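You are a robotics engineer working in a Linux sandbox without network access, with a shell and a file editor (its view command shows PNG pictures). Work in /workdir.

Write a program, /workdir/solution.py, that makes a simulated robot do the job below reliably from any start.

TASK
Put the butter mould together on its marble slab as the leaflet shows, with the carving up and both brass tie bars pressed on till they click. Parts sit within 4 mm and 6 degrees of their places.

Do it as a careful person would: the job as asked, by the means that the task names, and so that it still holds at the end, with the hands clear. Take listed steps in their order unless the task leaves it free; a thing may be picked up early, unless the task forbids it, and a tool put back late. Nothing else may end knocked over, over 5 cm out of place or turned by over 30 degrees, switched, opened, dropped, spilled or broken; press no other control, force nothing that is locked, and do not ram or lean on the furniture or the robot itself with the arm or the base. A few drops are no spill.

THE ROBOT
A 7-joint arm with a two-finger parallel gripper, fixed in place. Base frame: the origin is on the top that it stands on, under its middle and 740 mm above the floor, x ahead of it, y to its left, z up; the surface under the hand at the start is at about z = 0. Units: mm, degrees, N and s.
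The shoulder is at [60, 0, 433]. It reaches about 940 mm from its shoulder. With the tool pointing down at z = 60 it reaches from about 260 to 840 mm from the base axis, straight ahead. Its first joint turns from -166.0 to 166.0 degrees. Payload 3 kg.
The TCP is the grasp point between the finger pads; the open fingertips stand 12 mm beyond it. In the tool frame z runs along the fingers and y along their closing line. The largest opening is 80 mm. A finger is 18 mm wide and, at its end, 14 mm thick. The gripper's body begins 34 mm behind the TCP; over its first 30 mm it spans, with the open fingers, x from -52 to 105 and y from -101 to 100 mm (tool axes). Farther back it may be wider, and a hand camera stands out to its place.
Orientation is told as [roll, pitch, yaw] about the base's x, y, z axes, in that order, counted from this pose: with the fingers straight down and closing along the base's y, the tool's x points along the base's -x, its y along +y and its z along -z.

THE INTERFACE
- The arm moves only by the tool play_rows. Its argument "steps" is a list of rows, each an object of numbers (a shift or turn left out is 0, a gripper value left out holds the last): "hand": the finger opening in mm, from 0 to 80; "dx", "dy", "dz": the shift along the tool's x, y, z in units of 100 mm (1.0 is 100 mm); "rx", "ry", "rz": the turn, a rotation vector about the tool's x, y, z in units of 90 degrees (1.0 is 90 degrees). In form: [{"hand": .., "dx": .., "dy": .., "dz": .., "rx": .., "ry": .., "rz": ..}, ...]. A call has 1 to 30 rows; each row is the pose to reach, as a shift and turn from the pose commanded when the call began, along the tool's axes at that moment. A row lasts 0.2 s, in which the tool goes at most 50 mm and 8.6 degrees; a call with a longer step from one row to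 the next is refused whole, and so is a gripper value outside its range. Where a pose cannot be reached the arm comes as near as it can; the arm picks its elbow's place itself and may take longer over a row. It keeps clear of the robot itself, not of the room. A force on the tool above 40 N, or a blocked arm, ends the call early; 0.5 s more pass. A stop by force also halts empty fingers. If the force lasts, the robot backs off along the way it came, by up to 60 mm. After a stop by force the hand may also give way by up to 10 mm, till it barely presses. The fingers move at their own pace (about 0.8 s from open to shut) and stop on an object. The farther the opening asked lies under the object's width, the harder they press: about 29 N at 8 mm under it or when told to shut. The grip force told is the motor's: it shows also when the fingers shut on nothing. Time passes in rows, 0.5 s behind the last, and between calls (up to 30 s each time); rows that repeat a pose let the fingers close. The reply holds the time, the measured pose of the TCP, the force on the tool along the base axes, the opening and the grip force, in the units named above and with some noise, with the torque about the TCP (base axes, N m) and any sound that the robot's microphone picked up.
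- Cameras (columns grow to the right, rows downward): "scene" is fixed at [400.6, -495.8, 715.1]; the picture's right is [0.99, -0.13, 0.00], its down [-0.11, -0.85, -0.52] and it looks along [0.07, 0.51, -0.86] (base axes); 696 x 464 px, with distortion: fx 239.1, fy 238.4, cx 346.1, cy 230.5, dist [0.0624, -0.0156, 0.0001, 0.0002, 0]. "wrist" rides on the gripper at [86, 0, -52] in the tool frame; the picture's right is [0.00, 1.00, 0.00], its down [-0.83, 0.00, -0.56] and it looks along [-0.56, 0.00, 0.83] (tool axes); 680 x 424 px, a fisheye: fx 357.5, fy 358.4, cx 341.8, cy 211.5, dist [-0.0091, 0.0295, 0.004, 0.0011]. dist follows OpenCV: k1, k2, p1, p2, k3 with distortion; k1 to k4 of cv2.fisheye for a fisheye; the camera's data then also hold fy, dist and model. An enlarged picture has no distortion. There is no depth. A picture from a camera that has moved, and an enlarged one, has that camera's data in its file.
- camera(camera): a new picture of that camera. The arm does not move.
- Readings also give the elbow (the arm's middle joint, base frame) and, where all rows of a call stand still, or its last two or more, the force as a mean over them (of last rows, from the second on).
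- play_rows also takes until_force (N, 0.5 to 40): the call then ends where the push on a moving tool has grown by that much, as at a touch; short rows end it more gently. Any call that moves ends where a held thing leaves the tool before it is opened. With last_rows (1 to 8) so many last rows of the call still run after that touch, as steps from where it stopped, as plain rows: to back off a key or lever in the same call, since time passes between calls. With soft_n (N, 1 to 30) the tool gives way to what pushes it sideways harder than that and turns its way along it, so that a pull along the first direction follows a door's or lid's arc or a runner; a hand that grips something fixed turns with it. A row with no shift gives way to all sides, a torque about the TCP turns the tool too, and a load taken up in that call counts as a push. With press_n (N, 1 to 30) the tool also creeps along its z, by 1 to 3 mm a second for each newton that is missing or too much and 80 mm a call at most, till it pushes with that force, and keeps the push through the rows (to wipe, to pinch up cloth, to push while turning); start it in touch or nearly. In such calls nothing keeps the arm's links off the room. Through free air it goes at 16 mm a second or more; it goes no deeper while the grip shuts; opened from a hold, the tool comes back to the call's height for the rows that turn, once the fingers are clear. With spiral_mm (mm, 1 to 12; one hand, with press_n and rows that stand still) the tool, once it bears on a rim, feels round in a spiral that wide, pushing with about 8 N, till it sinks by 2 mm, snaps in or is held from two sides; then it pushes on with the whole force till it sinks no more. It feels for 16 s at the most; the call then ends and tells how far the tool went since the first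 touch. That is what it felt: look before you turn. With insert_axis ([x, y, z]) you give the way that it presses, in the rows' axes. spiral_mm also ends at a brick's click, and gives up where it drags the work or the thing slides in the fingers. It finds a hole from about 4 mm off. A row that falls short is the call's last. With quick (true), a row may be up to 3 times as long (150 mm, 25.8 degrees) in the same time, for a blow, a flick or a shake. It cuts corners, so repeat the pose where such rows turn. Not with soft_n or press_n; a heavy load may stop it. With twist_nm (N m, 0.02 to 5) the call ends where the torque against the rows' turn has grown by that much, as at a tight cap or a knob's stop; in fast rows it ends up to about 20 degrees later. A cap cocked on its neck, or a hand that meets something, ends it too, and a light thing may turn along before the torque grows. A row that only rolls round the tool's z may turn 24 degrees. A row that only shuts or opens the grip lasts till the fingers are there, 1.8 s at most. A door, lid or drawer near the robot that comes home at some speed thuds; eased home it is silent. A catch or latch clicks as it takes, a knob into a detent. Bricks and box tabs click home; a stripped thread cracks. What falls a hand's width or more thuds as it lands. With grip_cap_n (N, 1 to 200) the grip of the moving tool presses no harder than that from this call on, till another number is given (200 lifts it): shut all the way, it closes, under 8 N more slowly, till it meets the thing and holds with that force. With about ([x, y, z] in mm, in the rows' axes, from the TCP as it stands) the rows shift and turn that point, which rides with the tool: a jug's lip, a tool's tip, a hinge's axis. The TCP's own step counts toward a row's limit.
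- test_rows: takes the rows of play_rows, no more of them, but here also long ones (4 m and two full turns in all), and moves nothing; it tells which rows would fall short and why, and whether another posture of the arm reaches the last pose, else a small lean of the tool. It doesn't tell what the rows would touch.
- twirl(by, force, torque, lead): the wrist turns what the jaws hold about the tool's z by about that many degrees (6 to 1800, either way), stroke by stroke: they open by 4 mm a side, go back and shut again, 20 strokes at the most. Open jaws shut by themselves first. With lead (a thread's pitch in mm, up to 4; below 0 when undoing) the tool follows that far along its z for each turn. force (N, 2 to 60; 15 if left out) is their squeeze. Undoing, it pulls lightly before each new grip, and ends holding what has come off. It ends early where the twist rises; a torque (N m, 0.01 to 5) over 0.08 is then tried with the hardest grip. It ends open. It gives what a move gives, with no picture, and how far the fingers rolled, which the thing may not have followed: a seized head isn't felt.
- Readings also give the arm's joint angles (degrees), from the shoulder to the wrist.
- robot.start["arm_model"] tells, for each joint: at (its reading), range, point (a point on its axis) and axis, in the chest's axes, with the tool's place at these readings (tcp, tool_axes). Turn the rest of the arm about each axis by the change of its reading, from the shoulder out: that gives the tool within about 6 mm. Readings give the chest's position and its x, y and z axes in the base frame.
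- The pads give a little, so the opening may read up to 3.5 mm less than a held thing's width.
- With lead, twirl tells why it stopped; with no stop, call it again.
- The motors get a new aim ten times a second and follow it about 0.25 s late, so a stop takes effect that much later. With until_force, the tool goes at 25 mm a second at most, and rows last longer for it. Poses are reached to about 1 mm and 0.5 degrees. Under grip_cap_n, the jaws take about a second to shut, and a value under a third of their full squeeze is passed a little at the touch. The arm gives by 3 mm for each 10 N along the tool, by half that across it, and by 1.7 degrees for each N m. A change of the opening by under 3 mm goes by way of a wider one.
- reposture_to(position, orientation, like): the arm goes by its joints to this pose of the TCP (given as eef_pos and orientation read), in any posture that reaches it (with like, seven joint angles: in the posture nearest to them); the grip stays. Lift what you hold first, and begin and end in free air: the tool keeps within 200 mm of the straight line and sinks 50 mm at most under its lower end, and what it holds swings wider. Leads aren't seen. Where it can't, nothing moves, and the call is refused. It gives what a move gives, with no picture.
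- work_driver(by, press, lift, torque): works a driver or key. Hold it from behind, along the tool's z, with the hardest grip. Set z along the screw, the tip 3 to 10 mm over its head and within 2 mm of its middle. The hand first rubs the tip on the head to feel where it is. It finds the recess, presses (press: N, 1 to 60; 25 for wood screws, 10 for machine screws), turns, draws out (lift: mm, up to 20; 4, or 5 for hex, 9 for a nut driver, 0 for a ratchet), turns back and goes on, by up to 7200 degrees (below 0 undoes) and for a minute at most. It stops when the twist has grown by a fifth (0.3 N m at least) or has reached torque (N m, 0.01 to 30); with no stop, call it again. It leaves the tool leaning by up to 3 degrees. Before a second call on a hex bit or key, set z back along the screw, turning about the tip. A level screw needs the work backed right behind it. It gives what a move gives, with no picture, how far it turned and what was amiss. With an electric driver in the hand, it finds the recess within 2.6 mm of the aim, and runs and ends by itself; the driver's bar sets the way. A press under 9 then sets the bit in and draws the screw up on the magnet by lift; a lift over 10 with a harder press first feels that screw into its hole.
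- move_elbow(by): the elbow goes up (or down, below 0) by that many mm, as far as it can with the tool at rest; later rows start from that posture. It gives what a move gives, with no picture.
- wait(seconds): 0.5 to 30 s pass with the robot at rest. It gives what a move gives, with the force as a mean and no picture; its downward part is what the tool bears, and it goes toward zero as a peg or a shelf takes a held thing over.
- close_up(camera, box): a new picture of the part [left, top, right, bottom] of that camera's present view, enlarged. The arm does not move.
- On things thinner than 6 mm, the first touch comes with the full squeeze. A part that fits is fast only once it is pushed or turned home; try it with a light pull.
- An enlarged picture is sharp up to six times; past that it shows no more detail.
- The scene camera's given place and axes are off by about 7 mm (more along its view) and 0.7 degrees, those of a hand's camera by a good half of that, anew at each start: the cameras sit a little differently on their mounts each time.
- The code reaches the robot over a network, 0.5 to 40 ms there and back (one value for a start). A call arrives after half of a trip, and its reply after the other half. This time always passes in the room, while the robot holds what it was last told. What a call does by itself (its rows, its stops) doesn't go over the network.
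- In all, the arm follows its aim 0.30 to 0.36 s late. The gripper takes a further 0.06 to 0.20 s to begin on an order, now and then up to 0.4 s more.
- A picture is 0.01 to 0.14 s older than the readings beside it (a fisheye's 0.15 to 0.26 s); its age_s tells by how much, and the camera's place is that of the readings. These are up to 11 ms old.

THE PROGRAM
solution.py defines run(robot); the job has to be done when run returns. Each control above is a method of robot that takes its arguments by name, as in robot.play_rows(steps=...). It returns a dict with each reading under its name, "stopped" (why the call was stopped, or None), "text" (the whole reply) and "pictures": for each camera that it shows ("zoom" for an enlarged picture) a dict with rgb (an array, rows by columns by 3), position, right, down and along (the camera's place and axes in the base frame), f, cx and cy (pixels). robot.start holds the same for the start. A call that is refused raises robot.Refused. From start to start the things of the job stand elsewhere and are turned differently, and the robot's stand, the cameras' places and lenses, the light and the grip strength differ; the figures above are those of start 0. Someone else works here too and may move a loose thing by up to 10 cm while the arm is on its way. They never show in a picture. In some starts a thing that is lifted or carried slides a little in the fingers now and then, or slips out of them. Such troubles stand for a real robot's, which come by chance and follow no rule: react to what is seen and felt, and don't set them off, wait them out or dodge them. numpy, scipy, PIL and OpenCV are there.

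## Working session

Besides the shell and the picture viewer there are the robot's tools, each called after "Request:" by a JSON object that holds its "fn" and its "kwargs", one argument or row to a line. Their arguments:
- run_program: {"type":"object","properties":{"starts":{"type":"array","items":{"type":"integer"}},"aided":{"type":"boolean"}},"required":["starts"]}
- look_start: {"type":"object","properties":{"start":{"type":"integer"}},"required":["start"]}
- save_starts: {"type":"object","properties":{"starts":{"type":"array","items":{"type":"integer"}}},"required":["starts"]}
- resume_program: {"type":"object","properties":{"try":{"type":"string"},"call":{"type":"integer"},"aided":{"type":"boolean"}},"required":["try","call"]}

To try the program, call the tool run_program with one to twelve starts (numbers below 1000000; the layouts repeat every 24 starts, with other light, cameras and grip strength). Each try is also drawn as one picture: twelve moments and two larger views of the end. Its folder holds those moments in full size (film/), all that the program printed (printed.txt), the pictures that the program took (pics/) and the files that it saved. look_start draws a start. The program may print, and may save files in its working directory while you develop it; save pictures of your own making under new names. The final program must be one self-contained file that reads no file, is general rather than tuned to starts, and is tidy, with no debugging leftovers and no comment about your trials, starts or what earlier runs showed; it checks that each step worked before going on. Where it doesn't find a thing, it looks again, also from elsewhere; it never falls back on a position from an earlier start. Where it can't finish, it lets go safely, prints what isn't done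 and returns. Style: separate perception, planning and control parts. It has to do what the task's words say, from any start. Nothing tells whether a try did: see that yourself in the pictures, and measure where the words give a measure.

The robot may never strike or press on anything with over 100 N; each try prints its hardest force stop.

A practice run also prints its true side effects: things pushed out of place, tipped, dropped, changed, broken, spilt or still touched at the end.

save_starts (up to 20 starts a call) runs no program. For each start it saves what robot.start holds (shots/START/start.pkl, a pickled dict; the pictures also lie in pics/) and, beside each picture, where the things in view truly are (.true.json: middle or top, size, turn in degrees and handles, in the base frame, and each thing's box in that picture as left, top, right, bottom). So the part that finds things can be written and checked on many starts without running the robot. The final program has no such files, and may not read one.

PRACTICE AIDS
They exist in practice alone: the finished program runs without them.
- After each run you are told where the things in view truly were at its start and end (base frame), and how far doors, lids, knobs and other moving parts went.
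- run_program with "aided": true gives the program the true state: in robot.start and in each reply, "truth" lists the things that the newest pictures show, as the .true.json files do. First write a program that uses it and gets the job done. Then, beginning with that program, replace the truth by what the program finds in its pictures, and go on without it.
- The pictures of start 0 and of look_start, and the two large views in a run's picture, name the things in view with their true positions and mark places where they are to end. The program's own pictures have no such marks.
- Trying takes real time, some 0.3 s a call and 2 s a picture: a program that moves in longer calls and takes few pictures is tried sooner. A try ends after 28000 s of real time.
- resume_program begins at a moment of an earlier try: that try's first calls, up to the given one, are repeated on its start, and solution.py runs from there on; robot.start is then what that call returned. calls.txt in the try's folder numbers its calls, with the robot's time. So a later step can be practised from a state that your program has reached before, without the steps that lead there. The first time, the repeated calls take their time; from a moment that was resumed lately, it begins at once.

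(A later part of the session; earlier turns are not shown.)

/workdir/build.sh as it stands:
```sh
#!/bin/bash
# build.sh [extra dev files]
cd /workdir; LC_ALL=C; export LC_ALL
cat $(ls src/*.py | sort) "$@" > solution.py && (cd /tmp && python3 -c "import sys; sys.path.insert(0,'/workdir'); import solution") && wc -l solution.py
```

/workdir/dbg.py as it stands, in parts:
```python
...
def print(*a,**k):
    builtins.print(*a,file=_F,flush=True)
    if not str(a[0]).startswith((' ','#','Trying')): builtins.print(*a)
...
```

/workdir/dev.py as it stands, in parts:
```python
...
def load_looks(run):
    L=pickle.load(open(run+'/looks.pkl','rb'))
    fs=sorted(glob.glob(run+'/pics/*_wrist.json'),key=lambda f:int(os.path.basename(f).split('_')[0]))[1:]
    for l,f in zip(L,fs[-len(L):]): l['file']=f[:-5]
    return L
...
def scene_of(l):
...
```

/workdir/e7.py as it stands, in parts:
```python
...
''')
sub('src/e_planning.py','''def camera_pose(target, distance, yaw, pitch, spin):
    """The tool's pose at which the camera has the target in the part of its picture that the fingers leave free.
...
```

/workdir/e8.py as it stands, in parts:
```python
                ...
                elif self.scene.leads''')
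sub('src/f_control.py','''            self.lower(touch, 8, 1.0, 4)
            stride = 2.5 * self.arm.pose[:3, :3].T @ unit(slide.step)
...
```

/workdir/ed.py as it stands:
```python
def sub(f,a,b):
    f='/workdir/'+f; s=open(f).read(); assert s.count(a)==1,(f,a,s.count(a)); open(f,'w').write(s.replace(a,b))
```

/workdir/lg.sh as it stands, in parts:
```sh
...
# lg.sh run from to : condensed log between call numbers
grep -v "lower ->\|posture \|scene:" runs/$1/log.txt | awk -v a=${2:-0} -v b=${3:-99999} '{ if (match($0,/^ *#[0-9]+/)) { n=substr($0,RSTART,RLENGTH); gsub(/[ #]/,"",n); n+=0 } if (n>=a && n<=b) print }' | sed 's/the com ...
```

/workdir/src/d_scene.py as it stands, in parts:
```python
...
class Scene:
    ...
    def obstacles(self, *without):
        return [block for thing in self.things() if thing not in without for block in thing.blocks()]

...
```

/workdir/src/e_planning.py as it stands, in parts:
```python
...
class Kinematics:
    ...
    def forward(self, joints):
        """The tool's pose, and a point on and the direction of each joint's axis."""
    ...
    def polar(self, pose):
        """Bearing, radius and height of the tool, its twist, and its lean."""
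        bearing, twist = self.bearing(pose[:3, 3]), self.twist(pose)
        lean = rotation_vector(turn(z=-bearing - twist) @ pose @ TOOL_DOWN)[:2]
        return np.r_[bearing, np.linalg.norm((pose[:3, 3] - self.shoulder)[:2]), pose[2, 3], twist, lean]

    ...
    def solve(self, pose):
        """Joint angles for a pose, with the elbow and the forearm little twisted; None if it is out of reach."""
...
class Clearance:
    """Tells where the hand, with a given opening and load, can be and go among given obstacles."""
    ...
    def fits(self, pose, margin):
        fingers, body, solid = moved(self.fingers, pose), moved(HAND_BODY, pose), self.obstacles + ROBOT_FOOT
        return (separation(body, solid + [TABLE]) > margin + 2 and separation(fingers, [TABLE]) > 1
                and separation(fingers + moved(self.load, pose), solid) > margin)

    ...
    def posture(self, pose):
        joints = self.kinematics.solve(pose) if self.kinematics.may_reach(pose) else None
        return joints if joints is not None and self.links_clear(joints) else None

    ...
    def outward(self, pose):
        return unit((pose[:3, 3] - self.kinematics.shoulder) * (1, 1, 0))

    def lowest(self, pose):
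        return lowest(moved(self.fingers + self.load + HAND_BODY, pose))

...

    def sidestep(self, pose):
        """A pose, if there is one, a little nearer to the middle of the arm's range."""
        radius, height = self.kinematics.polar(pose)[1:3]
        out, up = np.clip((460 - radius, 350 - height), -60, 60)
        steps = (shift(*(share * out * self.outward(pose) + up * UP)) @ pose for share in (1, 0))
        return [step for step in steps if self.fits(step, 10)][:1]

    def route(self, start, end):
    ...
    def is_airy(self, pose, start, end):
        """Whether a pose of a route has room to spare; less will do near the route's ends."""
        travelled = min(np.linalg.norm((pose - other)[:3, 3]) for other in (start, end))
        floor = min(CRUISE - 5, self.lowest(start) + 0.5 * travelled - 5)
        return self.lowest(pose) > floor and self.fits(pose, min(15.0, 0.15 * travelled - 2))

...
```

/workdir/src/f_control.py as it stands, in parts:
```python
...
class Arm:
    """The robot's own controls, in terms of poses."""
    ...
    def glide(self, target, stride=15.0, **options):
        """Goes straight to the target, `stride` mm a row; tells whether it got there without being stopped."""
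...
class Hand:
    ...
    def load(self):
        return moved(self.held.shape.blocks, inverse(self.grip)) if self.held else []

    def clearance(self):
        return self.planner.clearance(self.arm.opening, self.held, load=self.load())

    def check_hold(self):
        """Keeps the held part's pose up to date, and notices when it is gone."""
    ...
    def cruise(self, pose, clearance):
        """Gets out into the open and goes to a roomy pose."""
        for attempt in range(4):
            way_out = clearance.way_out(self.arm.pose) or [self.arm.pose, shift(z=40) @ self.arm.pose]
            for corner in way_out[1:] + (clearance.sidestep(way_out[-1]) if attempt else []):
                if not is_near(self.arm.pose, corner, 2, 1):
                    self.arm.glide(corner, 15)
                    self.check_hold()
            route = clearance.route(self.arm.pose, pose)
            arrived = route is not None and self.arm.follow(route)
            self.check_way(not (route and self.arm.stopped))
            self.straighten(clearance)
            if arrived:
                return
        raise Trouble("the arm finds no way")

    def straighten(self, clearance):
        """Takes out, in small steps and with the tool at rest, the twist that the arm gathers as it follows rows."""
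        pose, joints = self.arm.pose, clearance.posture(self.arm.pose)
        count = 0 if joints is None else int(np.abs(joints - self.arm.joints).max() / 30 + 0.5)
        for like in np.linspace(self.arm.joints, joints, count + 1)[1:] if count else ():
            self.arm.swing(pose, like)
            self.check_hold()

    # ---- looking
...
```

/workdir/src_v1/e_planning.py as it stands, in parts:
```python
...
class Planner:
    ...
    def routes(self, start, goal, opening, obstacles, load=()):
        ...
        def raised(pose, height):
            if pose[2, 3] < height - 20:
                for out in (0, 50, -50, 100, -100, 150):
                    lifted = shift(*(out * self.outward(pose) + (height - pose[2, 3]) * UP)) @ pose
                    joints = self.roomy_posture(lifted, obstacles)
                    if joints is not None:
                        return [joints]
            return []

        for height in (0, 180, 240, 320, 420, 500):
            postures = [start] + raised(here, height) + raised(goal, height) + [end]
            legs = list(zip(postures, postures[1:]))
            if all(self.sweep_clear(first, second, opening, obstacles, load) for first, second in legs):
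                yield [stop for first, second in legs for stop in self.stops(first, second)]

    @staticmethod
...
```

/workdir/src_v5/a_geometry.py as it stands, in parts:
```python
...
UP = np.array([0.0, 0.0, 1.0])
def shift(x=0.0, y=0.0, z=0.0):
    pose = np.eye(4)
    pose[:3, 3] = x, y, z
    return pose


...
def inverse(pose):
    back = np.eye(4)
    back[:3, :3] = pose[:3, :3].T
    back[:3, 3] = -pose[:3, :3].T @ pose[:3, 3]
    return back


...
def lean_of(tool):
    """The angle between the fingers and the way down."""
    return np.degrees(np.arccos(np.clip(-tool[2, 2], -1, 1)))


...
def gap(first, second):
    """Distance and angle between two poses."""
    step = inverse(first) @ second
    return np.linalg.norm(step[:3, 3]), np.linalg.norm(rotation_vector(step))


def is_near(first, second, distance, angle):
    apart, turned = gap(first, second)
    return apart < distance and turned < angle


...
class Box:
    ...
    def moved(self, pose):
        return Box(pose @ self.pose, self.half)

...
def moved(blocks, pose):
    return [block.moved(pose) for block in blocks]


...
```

```bash
cd /workdir && for r in 029_start49 030_start61 030_start70; do echo == $r; grep -B14 -A4 "finds no way" runs/$r/log.txt | grep -v "lower ->" | sed 's/out of reach, approached as far as the arm can//; s/  */ /g' | cut -c1-150 | uniq -f2 | head -44; done; grep -c REFUSED runs/029_*/log.txt runs/030_*/log.txt | tr '\n' ' '
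```

```text
== 029_start49
 #904 play_rows pos [-39.0, 303.7, 232.1] op 25.9: : row 20 (row 20: the arm would meet the robot's body; short by 1.0 mm and 4.0 degrees)
 #905 REFUSED reposture_to it found no way there; nothing moved
 #906 play_rows pos [-39.0, 303.7, 232.2] op 25.9: : row 1 (row 1: the arm would meet the robot's body; short by 13.0 mm and 0.0 degrees)
 #907 play_rows pos [-39.0, 303.7, 232.2] op 25.9: : row 1 (row 1: the arm would meet the robot's body; short by 15.0 mm and 0.0 degrees)
 #908 play_rows pos [-39.0, 303.7, 232.2] op 25.9: : row 1 (row 1: the arm would meet the robot's body; short by 1.0 mm and 4.0 degrees)
 #909 REFUSED reposture_to it found no way there; nothing moved
 #910 play_rows pos [-39.0, 303.7, 232.2] op 25.9: : row 1 (row 1: the arm would meet the robot's body; short by 13.0 mm and 0.0 degrees)
 #911 play_rows pos [-39.0, 303.7, 232.2] op 25.9: : row 1 (row 1: the arm would meet the robot's body; short by 15.0 mm and 0.0 degrees)
 #912 play_rows pos [-39.0, 303.7, 232.2] op 25.9: : row 1 (row 1: the arm would meet the robot's body; short by 1.0 mm and 4.0 degrees)
 #913 REFUSED reposture_to it found no way there; nothing moved
 #914 play_rows pos [-39.0, 303.7, 232.2] op 25.9: : row 1 (row 1: the arm would meet the robot's body; short by 12.0 mm and 0.0 degrees)
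 #915 play_rows pos [-39.0, 303.7, 232.2] op 25.9: : row 1 (row 1: the arm would meet the robot's body; short by 15.0 mm and 0.0 degrees)
 #916 play_rows pos [-39.0, 303.7, 232.2] op 25.9: : row 1 (row 1: the arm would meet the robot's body; short by 1.0 mm and 4.0 degrees)
 #917 REFUSED reposture_to it found no way there; nothing moved
Trying again: the arm finds no way
#917 t1721 search(tie bar, [ 71.6 329.9 20. ])
 #918 play_rows pos [-39.0, 303.7, 232.2] op 25.9: : row 1 (row 1: the arm would meet the robot's body; short by 13.0 mm and 0.0 degrees)
 stand moved [-10.4 3.1 -0.4]
 fallen tie bar -> [ 78.9 329.5 8. ] att 2 up [ 0. 0. -100.] true ([79.0, 330.0, 8.0], 90, [0.0, 16.0])
== 030_start61
#163 t348 put_down(P([ 269.7 -318.9 54. ] -90))
#170 t363 take(G(carved plate at [ 269.7 -318.9] grip [ 0. 0. 18.] [ -39. 0. -175.7] roll 0))
 #177 REFUSED reposture_to it found no way there; nothing moved
 posture [ 69. 90. -59. 162. -43. -17. -19.] [ 63. 81. -43. 164. 21. -16. -73.]
 carved plate -> True [ 0. 0.2 -0.3 0.3 -0. -0. ] sup 0.89 n204 d0.5
 #184 play_rows pos [270.1, -267.2, 69.2] op 77.9: : row 6 (row 6: the arm would meet the robot's body; short by 4.0 mm and 0.0 degrees)
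 #185 play_rows pos [270.1, -267.2, 69.2] op 77.9: : row 1 (row 1: the arm would meet the robot's body; short by 3.0 mm and 0.0 degrees)
Trying again: the hand was held up on its way
#186 t391 look_round()
 #187 play_rows pos [270.7, -266.4, 118.5] op 77.9: : row 4 (row 4: the arm would meet the robot's body; short by 5.0 mm and 0.0 degrees)
#200 t418 take(G(carved plate at [ 269.1 -319. ] grip [27. 0. 18.] [ -39. 0. -175.7] roll 0))
Trying again: the arm finds no way
#204 t441 take(G(carved plate at [ 269.1 -319. ] grip [42. 0. 18.] [ 0. 25. 0.] roll 0))
 #214 play_rows pos [275.3, -230.8, 161.0] op 77.9: : row 9 (row 9: the arm would meet the robot's body; short by 7.0 mm and 0.0 degrees)
 #215 play_rows pos [275.4, -230.9, 161.0] op 77.9: : row 1 (row 1: the arm would meet the robot's body; short by 9.0 mm and 0.0 degrees)
Trying again: the hand was held up on its way
== 030_start70
 #452 play_rows pos [517.0, 95.6, 210.6] op 15.8: : row 2 (row 2: joint 5, 6 at its end (1 is at the shoulder); short by 13.0 mm and 1.0 degrees)
 #453 play_rows pos [519.5, 96.2, 210.6] op 15.8: : row 1 (row 1: joint 5, 6 at its end (1 is at the shoulder); short by 26.0 mm and 4.0 degrees)
 #455 REFUSED reposture_to it found no way there; nothing moved
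 #460 play_rows pos [515.7, 96.0, 220.0] op 15.8: : row 2 (row 2: joint 5, 6 at its end (1 is at the shoulder); short by 14.0 mm and 1.0 degrees)
 #461 play_rows pos [518.9, 96.3, 219.5] op 15.8: : row 1 (row 1: joint 5, 6 at its end (1 is at the shoulder); short by 26.0 mm and 4.0 degrees)
 #463 REFUSED reposture_to it found no way there; nothing moved
Trying again: the arm finds no way
#467 t783 line_up(P([75. 0. 76.] 90))
 #468 play_rows pos [538.5, 101.5, 178.1] op 15.8: : row 14 (row 14: joint 6, 7 at its end (1 is at the shoulder); short by 4.0 mm and 7.0 degrees)
 #469 REFUSED reposture_to it found no way there; nothing moved
--
 #481 REFUSED reposture_to it found no way there; nothing moved
 #482 play_rows pos [516.4, 98.8, 218.7] op 15.8: : row 2 (row 2: joint 6, 7 at its end (1 is at the shoulder); short by 14.0 mm and 1.0 degrees)
 #483 play_rows pos [516.7, 99.3, 215.3] op 15.8: : row 1 (row 1: joint 6, 7 at its end (1 is at the shoulder); short by 4.0 mm and 4.0 degrees)
 #484 REFUSED reposture_to it found no way there; nothing moved
 #489 play_rows pos [514.4, 99.2, 224.9] op 15.8: : row 2 (row 2: joint 6, 7 at its end (1 is at the shoulder); short by 13.0 mm and 1.0 degrees)
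 #490 play_rows pos [514.3, 100.0, 220.6] op 15.8: : row 1 (row 1: joint 6, 7 at its end (1 is at the shoulder); short by 3.0 mm and 4.0 degrees)
 #491 REFUSED reposture_to it found no way there; nothing moved
Trying again: the arm finds no way
#494 t795 put_aside()
 #497 REFUSED reposture_to it found no way there; nothing moved
runs/029_start48/log.txt:1 runs/029_start49/log.txt:8 runs/029_start50/log.txt:0 runs/029_start52/log.txt:3 runs/029_start53/log.txt:0 runs/029_start54/log.txt:0 runs/029_start55/log.txt:1 runs/029_start56/log.txt:0 runs/029_start57/log.txt:3 runs/029_start58/log.txt:0 runs/029_start62/log.txt:0 runs/029_start70/log.txt:0 runs/030_start49/log.txt:27 runs/030_start59/log.txt:0 runs/030_start60/log.txt:0 runs/030_start61/log.txt:2 runs/030_start64/log.txt:0 runs/030_start66/log.txt:0 runs/030_start67/log.txt:0 runs/030_start70/log.txt:46 
```

```bash
cd /workdir && cat > e9.py <<'E'
from ed import sub
sub('src/e_planning.py','''    def sidestep(self, pose):
        """A pose, if there is one, a little nearer to the middle of the arm's range."""
        radius, height = self.kinematics.polar(pose)[1:3]
        out, up = np.clip((460 - radius, 350 - height), -60, 60)
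        steps = (shift(*(share * out * self.outward(pose) + up * UP)) @ pose for share in (1, 0))
        return [step for step in steps if self.fits(step, 10)][:1]
''','''    def unfolding(self, joints):
        """Poses and postures that lead, by the joints, to a plain and high posture; none if the way is not clear."""
        start = self.kinematics.forward(joints)[0]
        bearing = self.kinematics.bearing(start[:3, 3])
        for swerve, (shoulder, elbow), roll in itertools.product(
                (0, 25, -25), ((0, 125), (-20, 125), (10, 95), (-25, 100)), (joints[6], -self.kinematics.middle_twist)):
            end = (bearing + swerve, shoulder, 0, elbow, 0, 180 - shoulder - elbow, roll)
            end = np.clip(end, self.kinematics.low, self.kinematics.high)
            postures = np.linspace(joints, end, int(np.abs(end - joints).max() / 12) + 4)[1:]
            poses = [self.kinematics.forward(posture)[0] for posture in postures]
            if all(self.is_airy(pose, start, start) for pose in poses) and all(map(self.links_clear, postures)):
                return list(zip(poses, postures))
        return []
''')
sub('src/f_control.py','''        """Gets out into the open and goes to a roomy pose."""
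        for attempt in range(4):
            way_out = clearance.way_out(self.arm.pose) or [self.arm.pose, shift(z=40) @ self.arm.pose]
            for corner in way_out[1:] + (clearance.sidestep(way_out[-1]) if attempt else []):
                if not is_near(self.arm.pose, corner, 2, 1):
                    self.arm.glide(corner, 15)
                    self.check_hold()
            route = clearance.route(self.arm.pose, pose)
''','''        """Gets out into the open and goes to a roomy pose; if the arm keeps falling short, from a plain posture."""
        for attempt in range(4):
            for corner in (clearance.way_out(self.arm.pose) or [self.arm.pose, shift(z=40) @ self.arm.pose])[1:]:
                if not is_near(self.arm.pose, corner, 2, 1):
                    self.arm.glide(corner, 15)
                    self.check_hold()
            if attempt == 2:
                self.swing(clearance.unfolding(self.arm.joints))
            route = clearance.route(self.arm.pose, pose)
''')
sub('src/f_control.py','''        count = 0 if joints is None else int(np.abs(joints - self.arm.joints).max() / 30 + 0.5)
        for like in np.linspace(self.arm.joints, joints, count + 1)[1:] if count else ():
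            self.arm.swing(pose, like)
            self.check_hold()
''','''        if joints is not None:
            count = int(np.abs(joints - self.arm.joints).max() / 30 + 0.5)
            self.swing((pose, like) for like in np.linspace(self.arm.joints, joints, count + 1)[1:])

    def swing(self, stations):
        """Goes by the joints through some poses, each in a given posture."""
        for pose, joints in stations:
            self.arm.swing(pose, joints)
            self.check_hold()
''')
E
python3 e9.py; export OMP_NUM_THREADS=1; cat > t19.py <<'E'
from dev import *
for run,n,q in (('030_start49',415,[21.1,26.1,-13.6,152.3,-118.3,-26.3,-3.4]),('030_start70',450,[8,44,14,101,148,-33,-107]),('030_start61',178,[69,90,-59,162,-43,-17,-19])):
    L=load_looks('runs/'+run); l=[l for l in L if l['n']<=n][-1]; sc,held=scene_of(l)
    K=Kinematics(pickle.load(open('shots/%d/start.pkl'%(int(run[-2:])%24),'rb')))
    C=Clearance(K,sc.obstacles(held),l['opening'],moved(held.shape.blocks,inverse(l['grip'])) if held else ())
    t=time.time(); u=C.unfolding(np.array(q,float)); print(run,K.forward(np.array(q,float))[0][:3,3],len(u),'%.1fs'%(time.time()-t))
    for p,j in u: print('   ',p[:3,3].round(),'lean %.0f low %.0f'%(lean_of(p),C.lowest(p)),j.round())
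E
python3 t19.py; grep -n "def swing" -A7 src/f_control.py | head -9
```

```text
030_start49 [271.45 154.84 138.83] 12 0.2s
    [324. 183. 137.] lean 13 low 112 [  24.   24.  -12.  150. -108.  -20.   -3.]
    [372. 211. 144.] lean 12 low 114 [ 28.  22. -11. 148. -99. -13.  -3.]
    [414. 239. 160.] lean 16 low 127 [ 31.  20. -10. 145. -89.  -6.  -3.]
    [447. 267. 182.] lean 20 low 148 [ 34.  17.  -9. 143. -79.   1.  -3.]
    [469. 293. 208.] lean 23 low 173 [ 38.  15.  -8. 141. -69.   8.  -3.]
    [481. 319. 236.] lean 25 low 201 [ 41.  13.  -7. 139. -59.  14.  -3.]
    [481. 344. 264.] lean 25 low 229 [ 44.  11.  -6. 136. -49.  21.  -3.]
    [470. 368. 290.] lean 23 low 257 [ 48.   9.  -5. 134. -39.  28.  -3.]
    [448. 393. 315.] lean 20 low 282 [ 51.   7.  -3. 132. -30.  35.  -3.]
    [414. 418. 339.] lean 15 low 306 [ 55.   4.  -2. 130. -20.  41.  -3.]
    [370. 443. 363.] lean 8 low 330 [ 58.   2.  -1. 127. -10.  48.  -3.]
    [316. 467. 389.] lean 0 low 356 [ 61.   0.   0. 125.   0.  55.  -3.]
030_start70 [563.45 112.61 137.32] 15 0.1s
    [605. 100. 157.] lean 18 low 134 [   8.   41.   13.  103.  138.  -27. -107.]
    [643.  95. 183.] lean 26 low 153 [   9.   38.   12.  104.  128.  -21. -107.]
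    [677.  98. 212.] lean 32 low 178 [   9.   35.   11.  106.  118.  -15. -107.]
    [703. 106. 242.] lean 38 low 205 [   9.   32.   10.  107.  109.  -10. -107.]
    [722. 119. 272.] lean 41 low 233 [  10.   29.    9.  109.   99.   -4. -107.]
    [732. 135. 300.] lean 44 low 257 [  10.   26.    8.  111.   89.    2. -107.]
    [734. 152. 325.] lean 44 low 281 [  10.   23.    7.  112.   79.    8. -107.]
    [728. 168. 345.] lean 43 low 304 [  10.   21.    7.  114.   69.   14. -107.]
    [716. 180. 360.] lean 41 low 322 [  11.   18.    6.  115.   59.   20. -107.]
    [698. 187. 371.] lean 37 low 336 [  11.   15.    5.  117.   49.   26. -107.]
    [676. 188. 377.] lean 31 low 346 [  11.   12.    4.  119.   39.   32. -107.]
    [652. 182. 381.] lean 25 low 355 [  12.    9.    3.  120.   30.   37. -107.]
    [628. 167. 383.] lean 17 low 362 [  12.    6.    2.  122.   20.   43. -107.]
    [603. 145. 385.] lean 9 low 365 [  12.    3.    1.  123.   10.   49. -107.]
    [580. 116. 389.] lean 0 low 365 [  13.    0.    0.  125.    0.   55. -107.]
030_start61 [ 303.95 -259.49  125.15] 0 0.2s
95:    def swing(self, pose, joints):
96-        """Goes by the joints, if the robot finds a way."""
97-        orientation = Rotation.from_matrix((pose @ TOOL_DOWN)[:3, :3]).as_euler("xyz", degrees=True)
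98-        with suppress(self.robot.Refused):
99-            self.read(self.robot.reposture_to(position=pose[:3, 3].tolist(), orientation=orientation.tolist(),
100-                                              like=joints.tolist()))
101-
102-    def vertical(self):
--
```

```bash
cd /workdir && cat > probe3.py <<'E'

np.set_printoptions(precision=1,suppress=True,linewidth=200)
def run(robot):
    arm=Arm(robot); K=Kinematics(robot.start)
    print('joints',arm.joints,'solve',K.solve(arm.pose),'pos',arm.pose[:3,3])
    for pose,q in Clearance(K,[],arm.opening).unfolding(arm.joints):
        arm.swing(pose,q); print(np.abs(arm.joints-q).max().round(),'%.1f/%.1f'%gap(pose,arm.pose),arm.stopped,end=' | ')
    print(arm.joints,arm.opening)
E
./build.sh probe3.py; grep -n -B3 -A22 "^#4[0-4][0-9] .*find_mould" runs/030_start70/log.txt | cut -c1-110 | head -40; awk '$1>=440 && $1<=462' runs/030_start70/calls.txt | tr '\n' ';';  awk '$1>=895 && $1<=912' runs/029_start49/calls.txt | tr '\n' ';'
```

```text
2689 solution.py
136-     posture [   8.   44.   14.  101.  148.  -33. -107.] [ 25.  28. -12. 137.  -9.   9.  53.]
137-     tie bar -> True [-1.3  0.6  0.  -0.2  0.1 -0.2] sup 0.93 n80 d0.5
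138-     mould -> False [0. 0. 0.] z0.5 nofit 0.04/0.5 0.07/0.4
139:#436 t770 find_mould()
140-   #437 play_rows pos [570.2, 107.5, 140.1] op 15.8: out of reach, approached as far as the arm can: row 1
141-   #439 REFUSED reposture_to it found no way there; nothing moved
142-   #440 REFUSED reposture_to it found no way there; nothing moved
143-   #441 REFUSED reposture_to it found no way there; nothing moved
144-   #442 REFUSED reposture_to it found no way there; nothing moved
145-   #443 REFUSED reposture_to it found no way there; nothing moved
146-   #445 play_rows pos [520.1, 97.0, 200.2] op 15.8: out of reach, approached as far as the arm can: row 1 
147-   #447 REFUSED reposture_to it found no way there; nothing moved
148-   #448 REFUSED reposture_to it found no way there; nothing moved
149-   #449 REFUSED reposture_to it found no way there; nothing moved
150-   #450 REFUSED reposture_to it found no way there; nothing moved
151-   #451 REFUSED reposture_to it found no way there; nothing moved
152-   #452 play_rows pos [517.0, 95.6, 210.6] op 15.8: out of reach, approached as far as the arm can: row 2 
153-   #453 play_rows pos [519.5, 96.2, 210.6] op 15.8: out of reach, approached as far as the arm can: row 1 
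154-   #455 REFUSED reposture_to it found no way there; nothing moved
155-   #456 REFUSED reposture_to it found no way there; nothing moved
156-   #457 REFUSED reposture_to it found no way there; nothing moved
157-   #458 REFUSED reposture_to it found no way there; nothing moved
158-   #459 REFUSED reposture_to it found no way there; nothing moved
159-   #460 play_rows pos [515.7, 96.0, 220.0] op 15.8: out of reach, approached as far as the arm can: row 2 
160-   #461 play_rows pos [518.9, 96.3, 219.5] op 15.8: out of reach, approached as far as the arm can: row 1 
161-   #463 REFUSED reposture_to it found no way there; nothing moved
440 779.5 s reposture_to;441 780.7 s play_rows;442 781.7 s play_rows;443 782.6 s reposture_to;444 786.5 s play_rows;445 788.0 s play_rows;446 789.1 s play_rows;447 790.1 s play_rows;448 791.4 s play_rows;449 792.5 s play_rows;450 793.7 s play_rows;451 794.8 s play_rows;452 797.6 s play_rows;453 799.2 s reposture_to;454 803.5 s reposture_to;455 804.8 s play_rows;456 805.8 s wait;457 805.9 s camera;458 807.5 s play_rows;459 809.4 s play_rows;460 812.4 s play_rows;461 815.6 s play_rows;462 816.7 s wait;895 1689.0 s play_rows;896 1690.7 s play_rows;897 1693.5 s play_rows;898 1694.6 s play_rows;899 1698.8 s play_rows;900 1700.7 s reposture_to;901 1701.8 s wait;902 1701.8 s camera;903 1706.9 s play_rows;904 1712.9 s play_rows;905 1713.8 s play_rows;906 1714.7 s play_rows;907 1715.6 s play_rows;908 1716.5 s play_rows;909 1717.4 s play_rows;910 1718.2 s play_rows;911 1719.2 s play_rows;912 1720.1 s play_rows;
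```

Request:
{"fn": "resume_program", "kwargs": {
  "try": "030_start49",
  "call": 413
}}

```text
start 49: the program ran to its end; ended at 811 s after 13 calls; force stops 0; side effects: bm tie0 is still touched; picture: runs/032_start49/film.png
truly, at the start (base frame, mm): marble slab middle [250.0, 252.0, 43.0], turned -145.0 degrees; carved plate middle [216.0, 39.0, 8.0], turned -68.0 degrees; grooved side board middle [223.0, 685.0, 26.0], turned 0.0 degrees; dark end board middle [266.0, 463.0, 32.0], turned -87.0 degrees; grooved side board middle [465.0, 646.0, 26.0], turned 64.0 degrees; dark end board middle [268.0, 419.0, 32.0], turned -87.0 degrees; butter press middle [321.0, 38.0, 37.0], turned -100.0 degrees; brass tie bar middle [491.0, -26.0, 8.0], turned -62.0 degrees; brass tie bar middle [368.0, -87.0, 8.0], turned -145.0 degrees; board stand middle [265.0, 491.0, 9.0], turned -87.0 degrees; butter mould leaflet middle [537.0, 278.0, 133.0], turned -99.0 degrees
truly, at the end (base frame, mm): marble slab middle [250.0, 252.0, 43.0], turned -145.0 degrees; carved plate middle [250.0, 252.0, 32.0], turned 35.0 degrees; grooved side board middle [228.0, 284.0, 50.0], turned -145.0 degrees; dark end board middle [299.0, 287.0, 50.0], turned -145.0 degrees; grooved side board middle [273.0, 220.0, 50.0], turned 35.0 degrees; dark end board middle [268.0, 418.0, 32.0], turned -87.0 degrees; butter press middle [344.0, 111.0, 37.0], turned -100.0 degrees; brass tie bar middle [461.0, 352.0, 380.0], turned -162.0 degrees; brass tie bar middle [311.0, 295.0, 84.0], turned 36.0 degrees; butter mould leaflet middle [537.0, 278.0, 133.0], turned -99.0 degrees
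joints [  78.8   31.8  -49.9  130.1 -127.4  -32.7  119.1] solve [ 39.4   7.6   2.  157.8   4.4   8.3 -12.4] pos [370.1 269.3 188.7]
0.0 0.5/0.2 None | 1.0 0.6/0.3 None | 2.0 0.4/0.2 None | 16.0 0.3/0.2 None | 1.0 0.5/0.2 None | 1.0 0.3/0.2 None | 2.0 0.4/0.2 None | 0.0 0.8/0.2 None | 2.0 0.2/0.1 None | 4.0 0.6/0.1 None | 7.0 0.2/0.2 None | 9.0 0.4/0.4 None | 12.0 0.2/0.3 None | [ 53.4   0.  -12.3 125.   -0.1  55.1 112.8] 16.1
```

```bash
cd /workdir && ls runs | tail -4 && grep -n "unfolding\|slab_lost" src/*.py | cut -c1-140 && tail -8 solution.py
```

```text
030_start67
030_start70
031_start49
032_start49
src/d_scene.py:226:        self.slab_lost = False  # whether the slab was missed at its place, and has not been looked for since
src/d_scene.py:270:        self.slab.pose, self.slab_lost = pose, False
src/d_scene.py:454:        self.slab_lost |= fit.support <= self.SUPPORT and fit.count >= 25
src/e_planning.py:315:    def unfolding(self, joints):
src/f_control.py:190:                self.swing(clearance.unfolding(self.arm.joints))
src/g_job.py:113:            self.scene.slab_lost = False
src/g_job.py:194:            if self.scene.slab_lost or not (seen or height):
src/g_job.py:195:                self.scene.slab_lost = True
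src/g_job.py:228:        if self.scene.slab_lost:
src/g_job.py:284:                elif self.scene.slab_lost:

np.set_printoptions(precision=1,suppress=True,linewidth=200)
def run(robot):
    arm=Arm(robot); K=Kinematics(robot.start)
    print('joints',arm.joints,'solve',K.solve(arm.pose),'pos',arm.pose[:3,3])
    for pose,q in Clearance(K,[],arm.opening).unfolding(arm.joints):
        arm.swing(pose,q); print(np.abs(arm.joints-q).max().round(),'%.1f/%.1f'%gap(pose,arm.pose),arm.stopped,end=' | ')
    print(arm.joints,arm.opening)
```

Request:
{"fn": "resume_program", "kwargs": {
  "try": "030_start70",
  "call": 442
}}

```text
start 70: the program ran to its end; ended at 799 s after 16 calls; force stops 0; side effects: bm tie0 is still touched; picture: runs/033_start70/film.png
truly, at the start (base frame, mm): marble slab middle [461.0, 103.0, 43.0], turned -134.0 degrees; carved plate middle [265.0, -26.0, 8.0], turned -134.0 degrees; grooved side board middle [814.0, 360.0, 26.0], turned 73.0 degrees; dark end board middle [628.0, 214.0, 32.0], turned -136.0 degrees; grooved side board middle [663.0, 247.0, 32.0], turned 134.0 degrees; dark end board middle [597.0, 183.0, 32.0], turned -136.0 degrees; butter press middle [328.0, -118.0, 37.0], turned -130.0 degrees; brass tie bar middle [199.0, -181.0, 8.0], turned 167.0 degrees; brass tie bar middle [177.0, -264.0, 8.0], turned -142.0 degrees; butter mould leaflet middle [624.0, -153.0, 133.0], turned -149.0 degrees
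truly, at the end (base frame, mm): marble slab middle [461.0, 103.0, 43.0], turned -133.0 degrees; carved plate middle [461.0, 103.0, 32.0], turned -133.0 degrees; grooved side board middle [432.0, 130.0, 50.0], turned -134.0 degrees; dark end board middle [419.0, 60.0, 50.0], turned -134.0 degrees; grooved side board middle [489.0, 76.0, 50.0], turned 46.0 degrees; dark end board middle [502.0, 147.0, 50.0], turned -134.0 degrees; butter press middle [328.0, -118.0, 37.0], turned -130.0 degrees; brass tie bar middle [583.0, 107.0, 381.0], turned -141.0 degrees; brass tie bar middle [410.0, 49.0, 84.0], turned 47.0 degrees; butter mould leaflet middle [624.0, -153.0, 133.0], turned -149.0 degrees; board stand middle [649.0, 234.0, 9.0], turned -136.0 degrees
joints [  11.5   27.2    6.2  113.5  163.6  -32.9 -117.1] solve [ 16.5   8.4  -5.3 148.2 -16.7  16.   59.9] pos [518.8  96.6 219.4]
2.0 0.5/0.3 None | 1.0 0.5/0.2 None | 5.0 0.3/0.1 None | 3.0 0.2/0.2 None | 1.0 0.5/0.2 None | 1.0 0.4/0.2 None | 1.0 0.6/0.2 None | 0.0 0.5/0.1 None | 1.0 0.7/0.2 None | 1.0 0.5/0.1 None | 1.0 0.7/0.3 None | 2.0 0.5/0.1 None | 2.0 0.5/0.2 None | 2.0 0.5/0.3 None | 2.0 0.6/0.2 None | 2.0 0.5/0.2 None | [  13.8    0.1   -2.   125.     0.1   54.9 -117.1] 15.8
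```

Request:
{"fn": "resume_program", "kwargs": {
  "try": "029_start49",
  "call": 906
}}

```text
start 49: the program ran to its end; ended at 1714 s after 6 calls; force stops 4, the hardest at 40 N; side effects: none; picture: runs/034_start49/film.png
truly, at the start (base frame, mm): marble slab middle [250.0, 252.0, 43.0], turned -145.0 degrees; carved plate middle [216.0, 39.0, 8.0], turned -68.0 degrees; grooved side board middle [223.0, 685.0, 26.0], turned 0.0 degrees; dark end board middle [266.0, 463.0, 32.0], turned -87.0 degrees; grooved side board middle [465.0, 646.0, 26.0], turned 64.0 degrees; dark end board middle [268.0, 419.0, 32.0], turned -87.0 degrees; butter press middle [321.0, 38.0, 37.0], turned -100.0 degrees; brass tie bar middle [491.0, -26.0, 8.0], turned -62.0 degrees; brass tie bar middle [368.0, -87.0, 8.0], turned -145.0 degrees; board stand middle [265.0, 491.0, 9.0], turned -87.0 degrees; butter mould leaflet middle [537.0, 278.0, 133.0], turned -99.0 degrees
truly, at the end (base frame, mm): marble slab middle [250.0, 252.0, 43.0], turned -145.0 degrees; carved plate middle [256.0, 255.0, 37.0], turned -145.0 degrees; grooved side board middle [227.0, 284.0, 50.0], turned -144.0 degrees; dark end board middle [382.0, 294.0, 19.0], turned -145.0 degrees; grooved side board middle [272.0, 220.0, 50.0], turned -144.0 degrees; dark end board middle [200.0, 213.0, 81.0], turned -141.0 degrees; butter press middle [321.0, -202.0, 37.0], turned 150.0 degrees; brass tie bar middle [311.0, 295.0, 84.0], turned 35.0 degrees; brass tie bar middle [334.0, -107.0, 8.0], turned -119.0 degrees
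joints [101.1 -13.1  10.2 168.7 -27.6  27.8 119. ] solve [ 86.4 -14.6  27.3 169.3 -18.7  26.2 113. ] pos [-39.  304.2 232.4]
7.0 48.5/4.5 None | 3.0 0.2/0.2 None | 4.0 0.7/0.1 None | 6.0 0.2/0.1 None | 8.0 0.2/0.3 None | 10.0 0.5/0.3 None | [ 98.6   0.1   9.5 124.8  -0.3  55.2 113.2] 26.2
```

```bash
cd /workdir && awk 'length>120 {print FILENAME": "FNR": "length}' src/*.py; python3 - <<'E'
from ed import sub
sub('src/e_planning.py','''        bearing = self.kinematics.bearing(start[:3, 3])
        for swerve, (shoulder, elbow), roll in itertools.product(
                (0, 25, -25), ((0, 125), (-20, 125), (10, 95), (-25, 100)), (joints[6], -self.kinematics.middle_twist)):
''','''        bearing, rolls = self.kinematics.bearing(start[:3, 3]), (joints[6], -self.kinematics.middle_twist)
        folds = ((0, 125), (-20, 125), (10, 95), (-25, 100))
        for swerve, (shoulder, elbow), roll in itertools.product((0, 25, -25), folds, rolls):
''')
E
./build.sh; awk 'length>120' solution.py | wc -l; python3 -m pyflakes solution.py 2>&1 | head; rm -rf src_v6; cp -r src src_v6
```

```text
2681 solution.py
0
python3.13: No module named pyflakes
```

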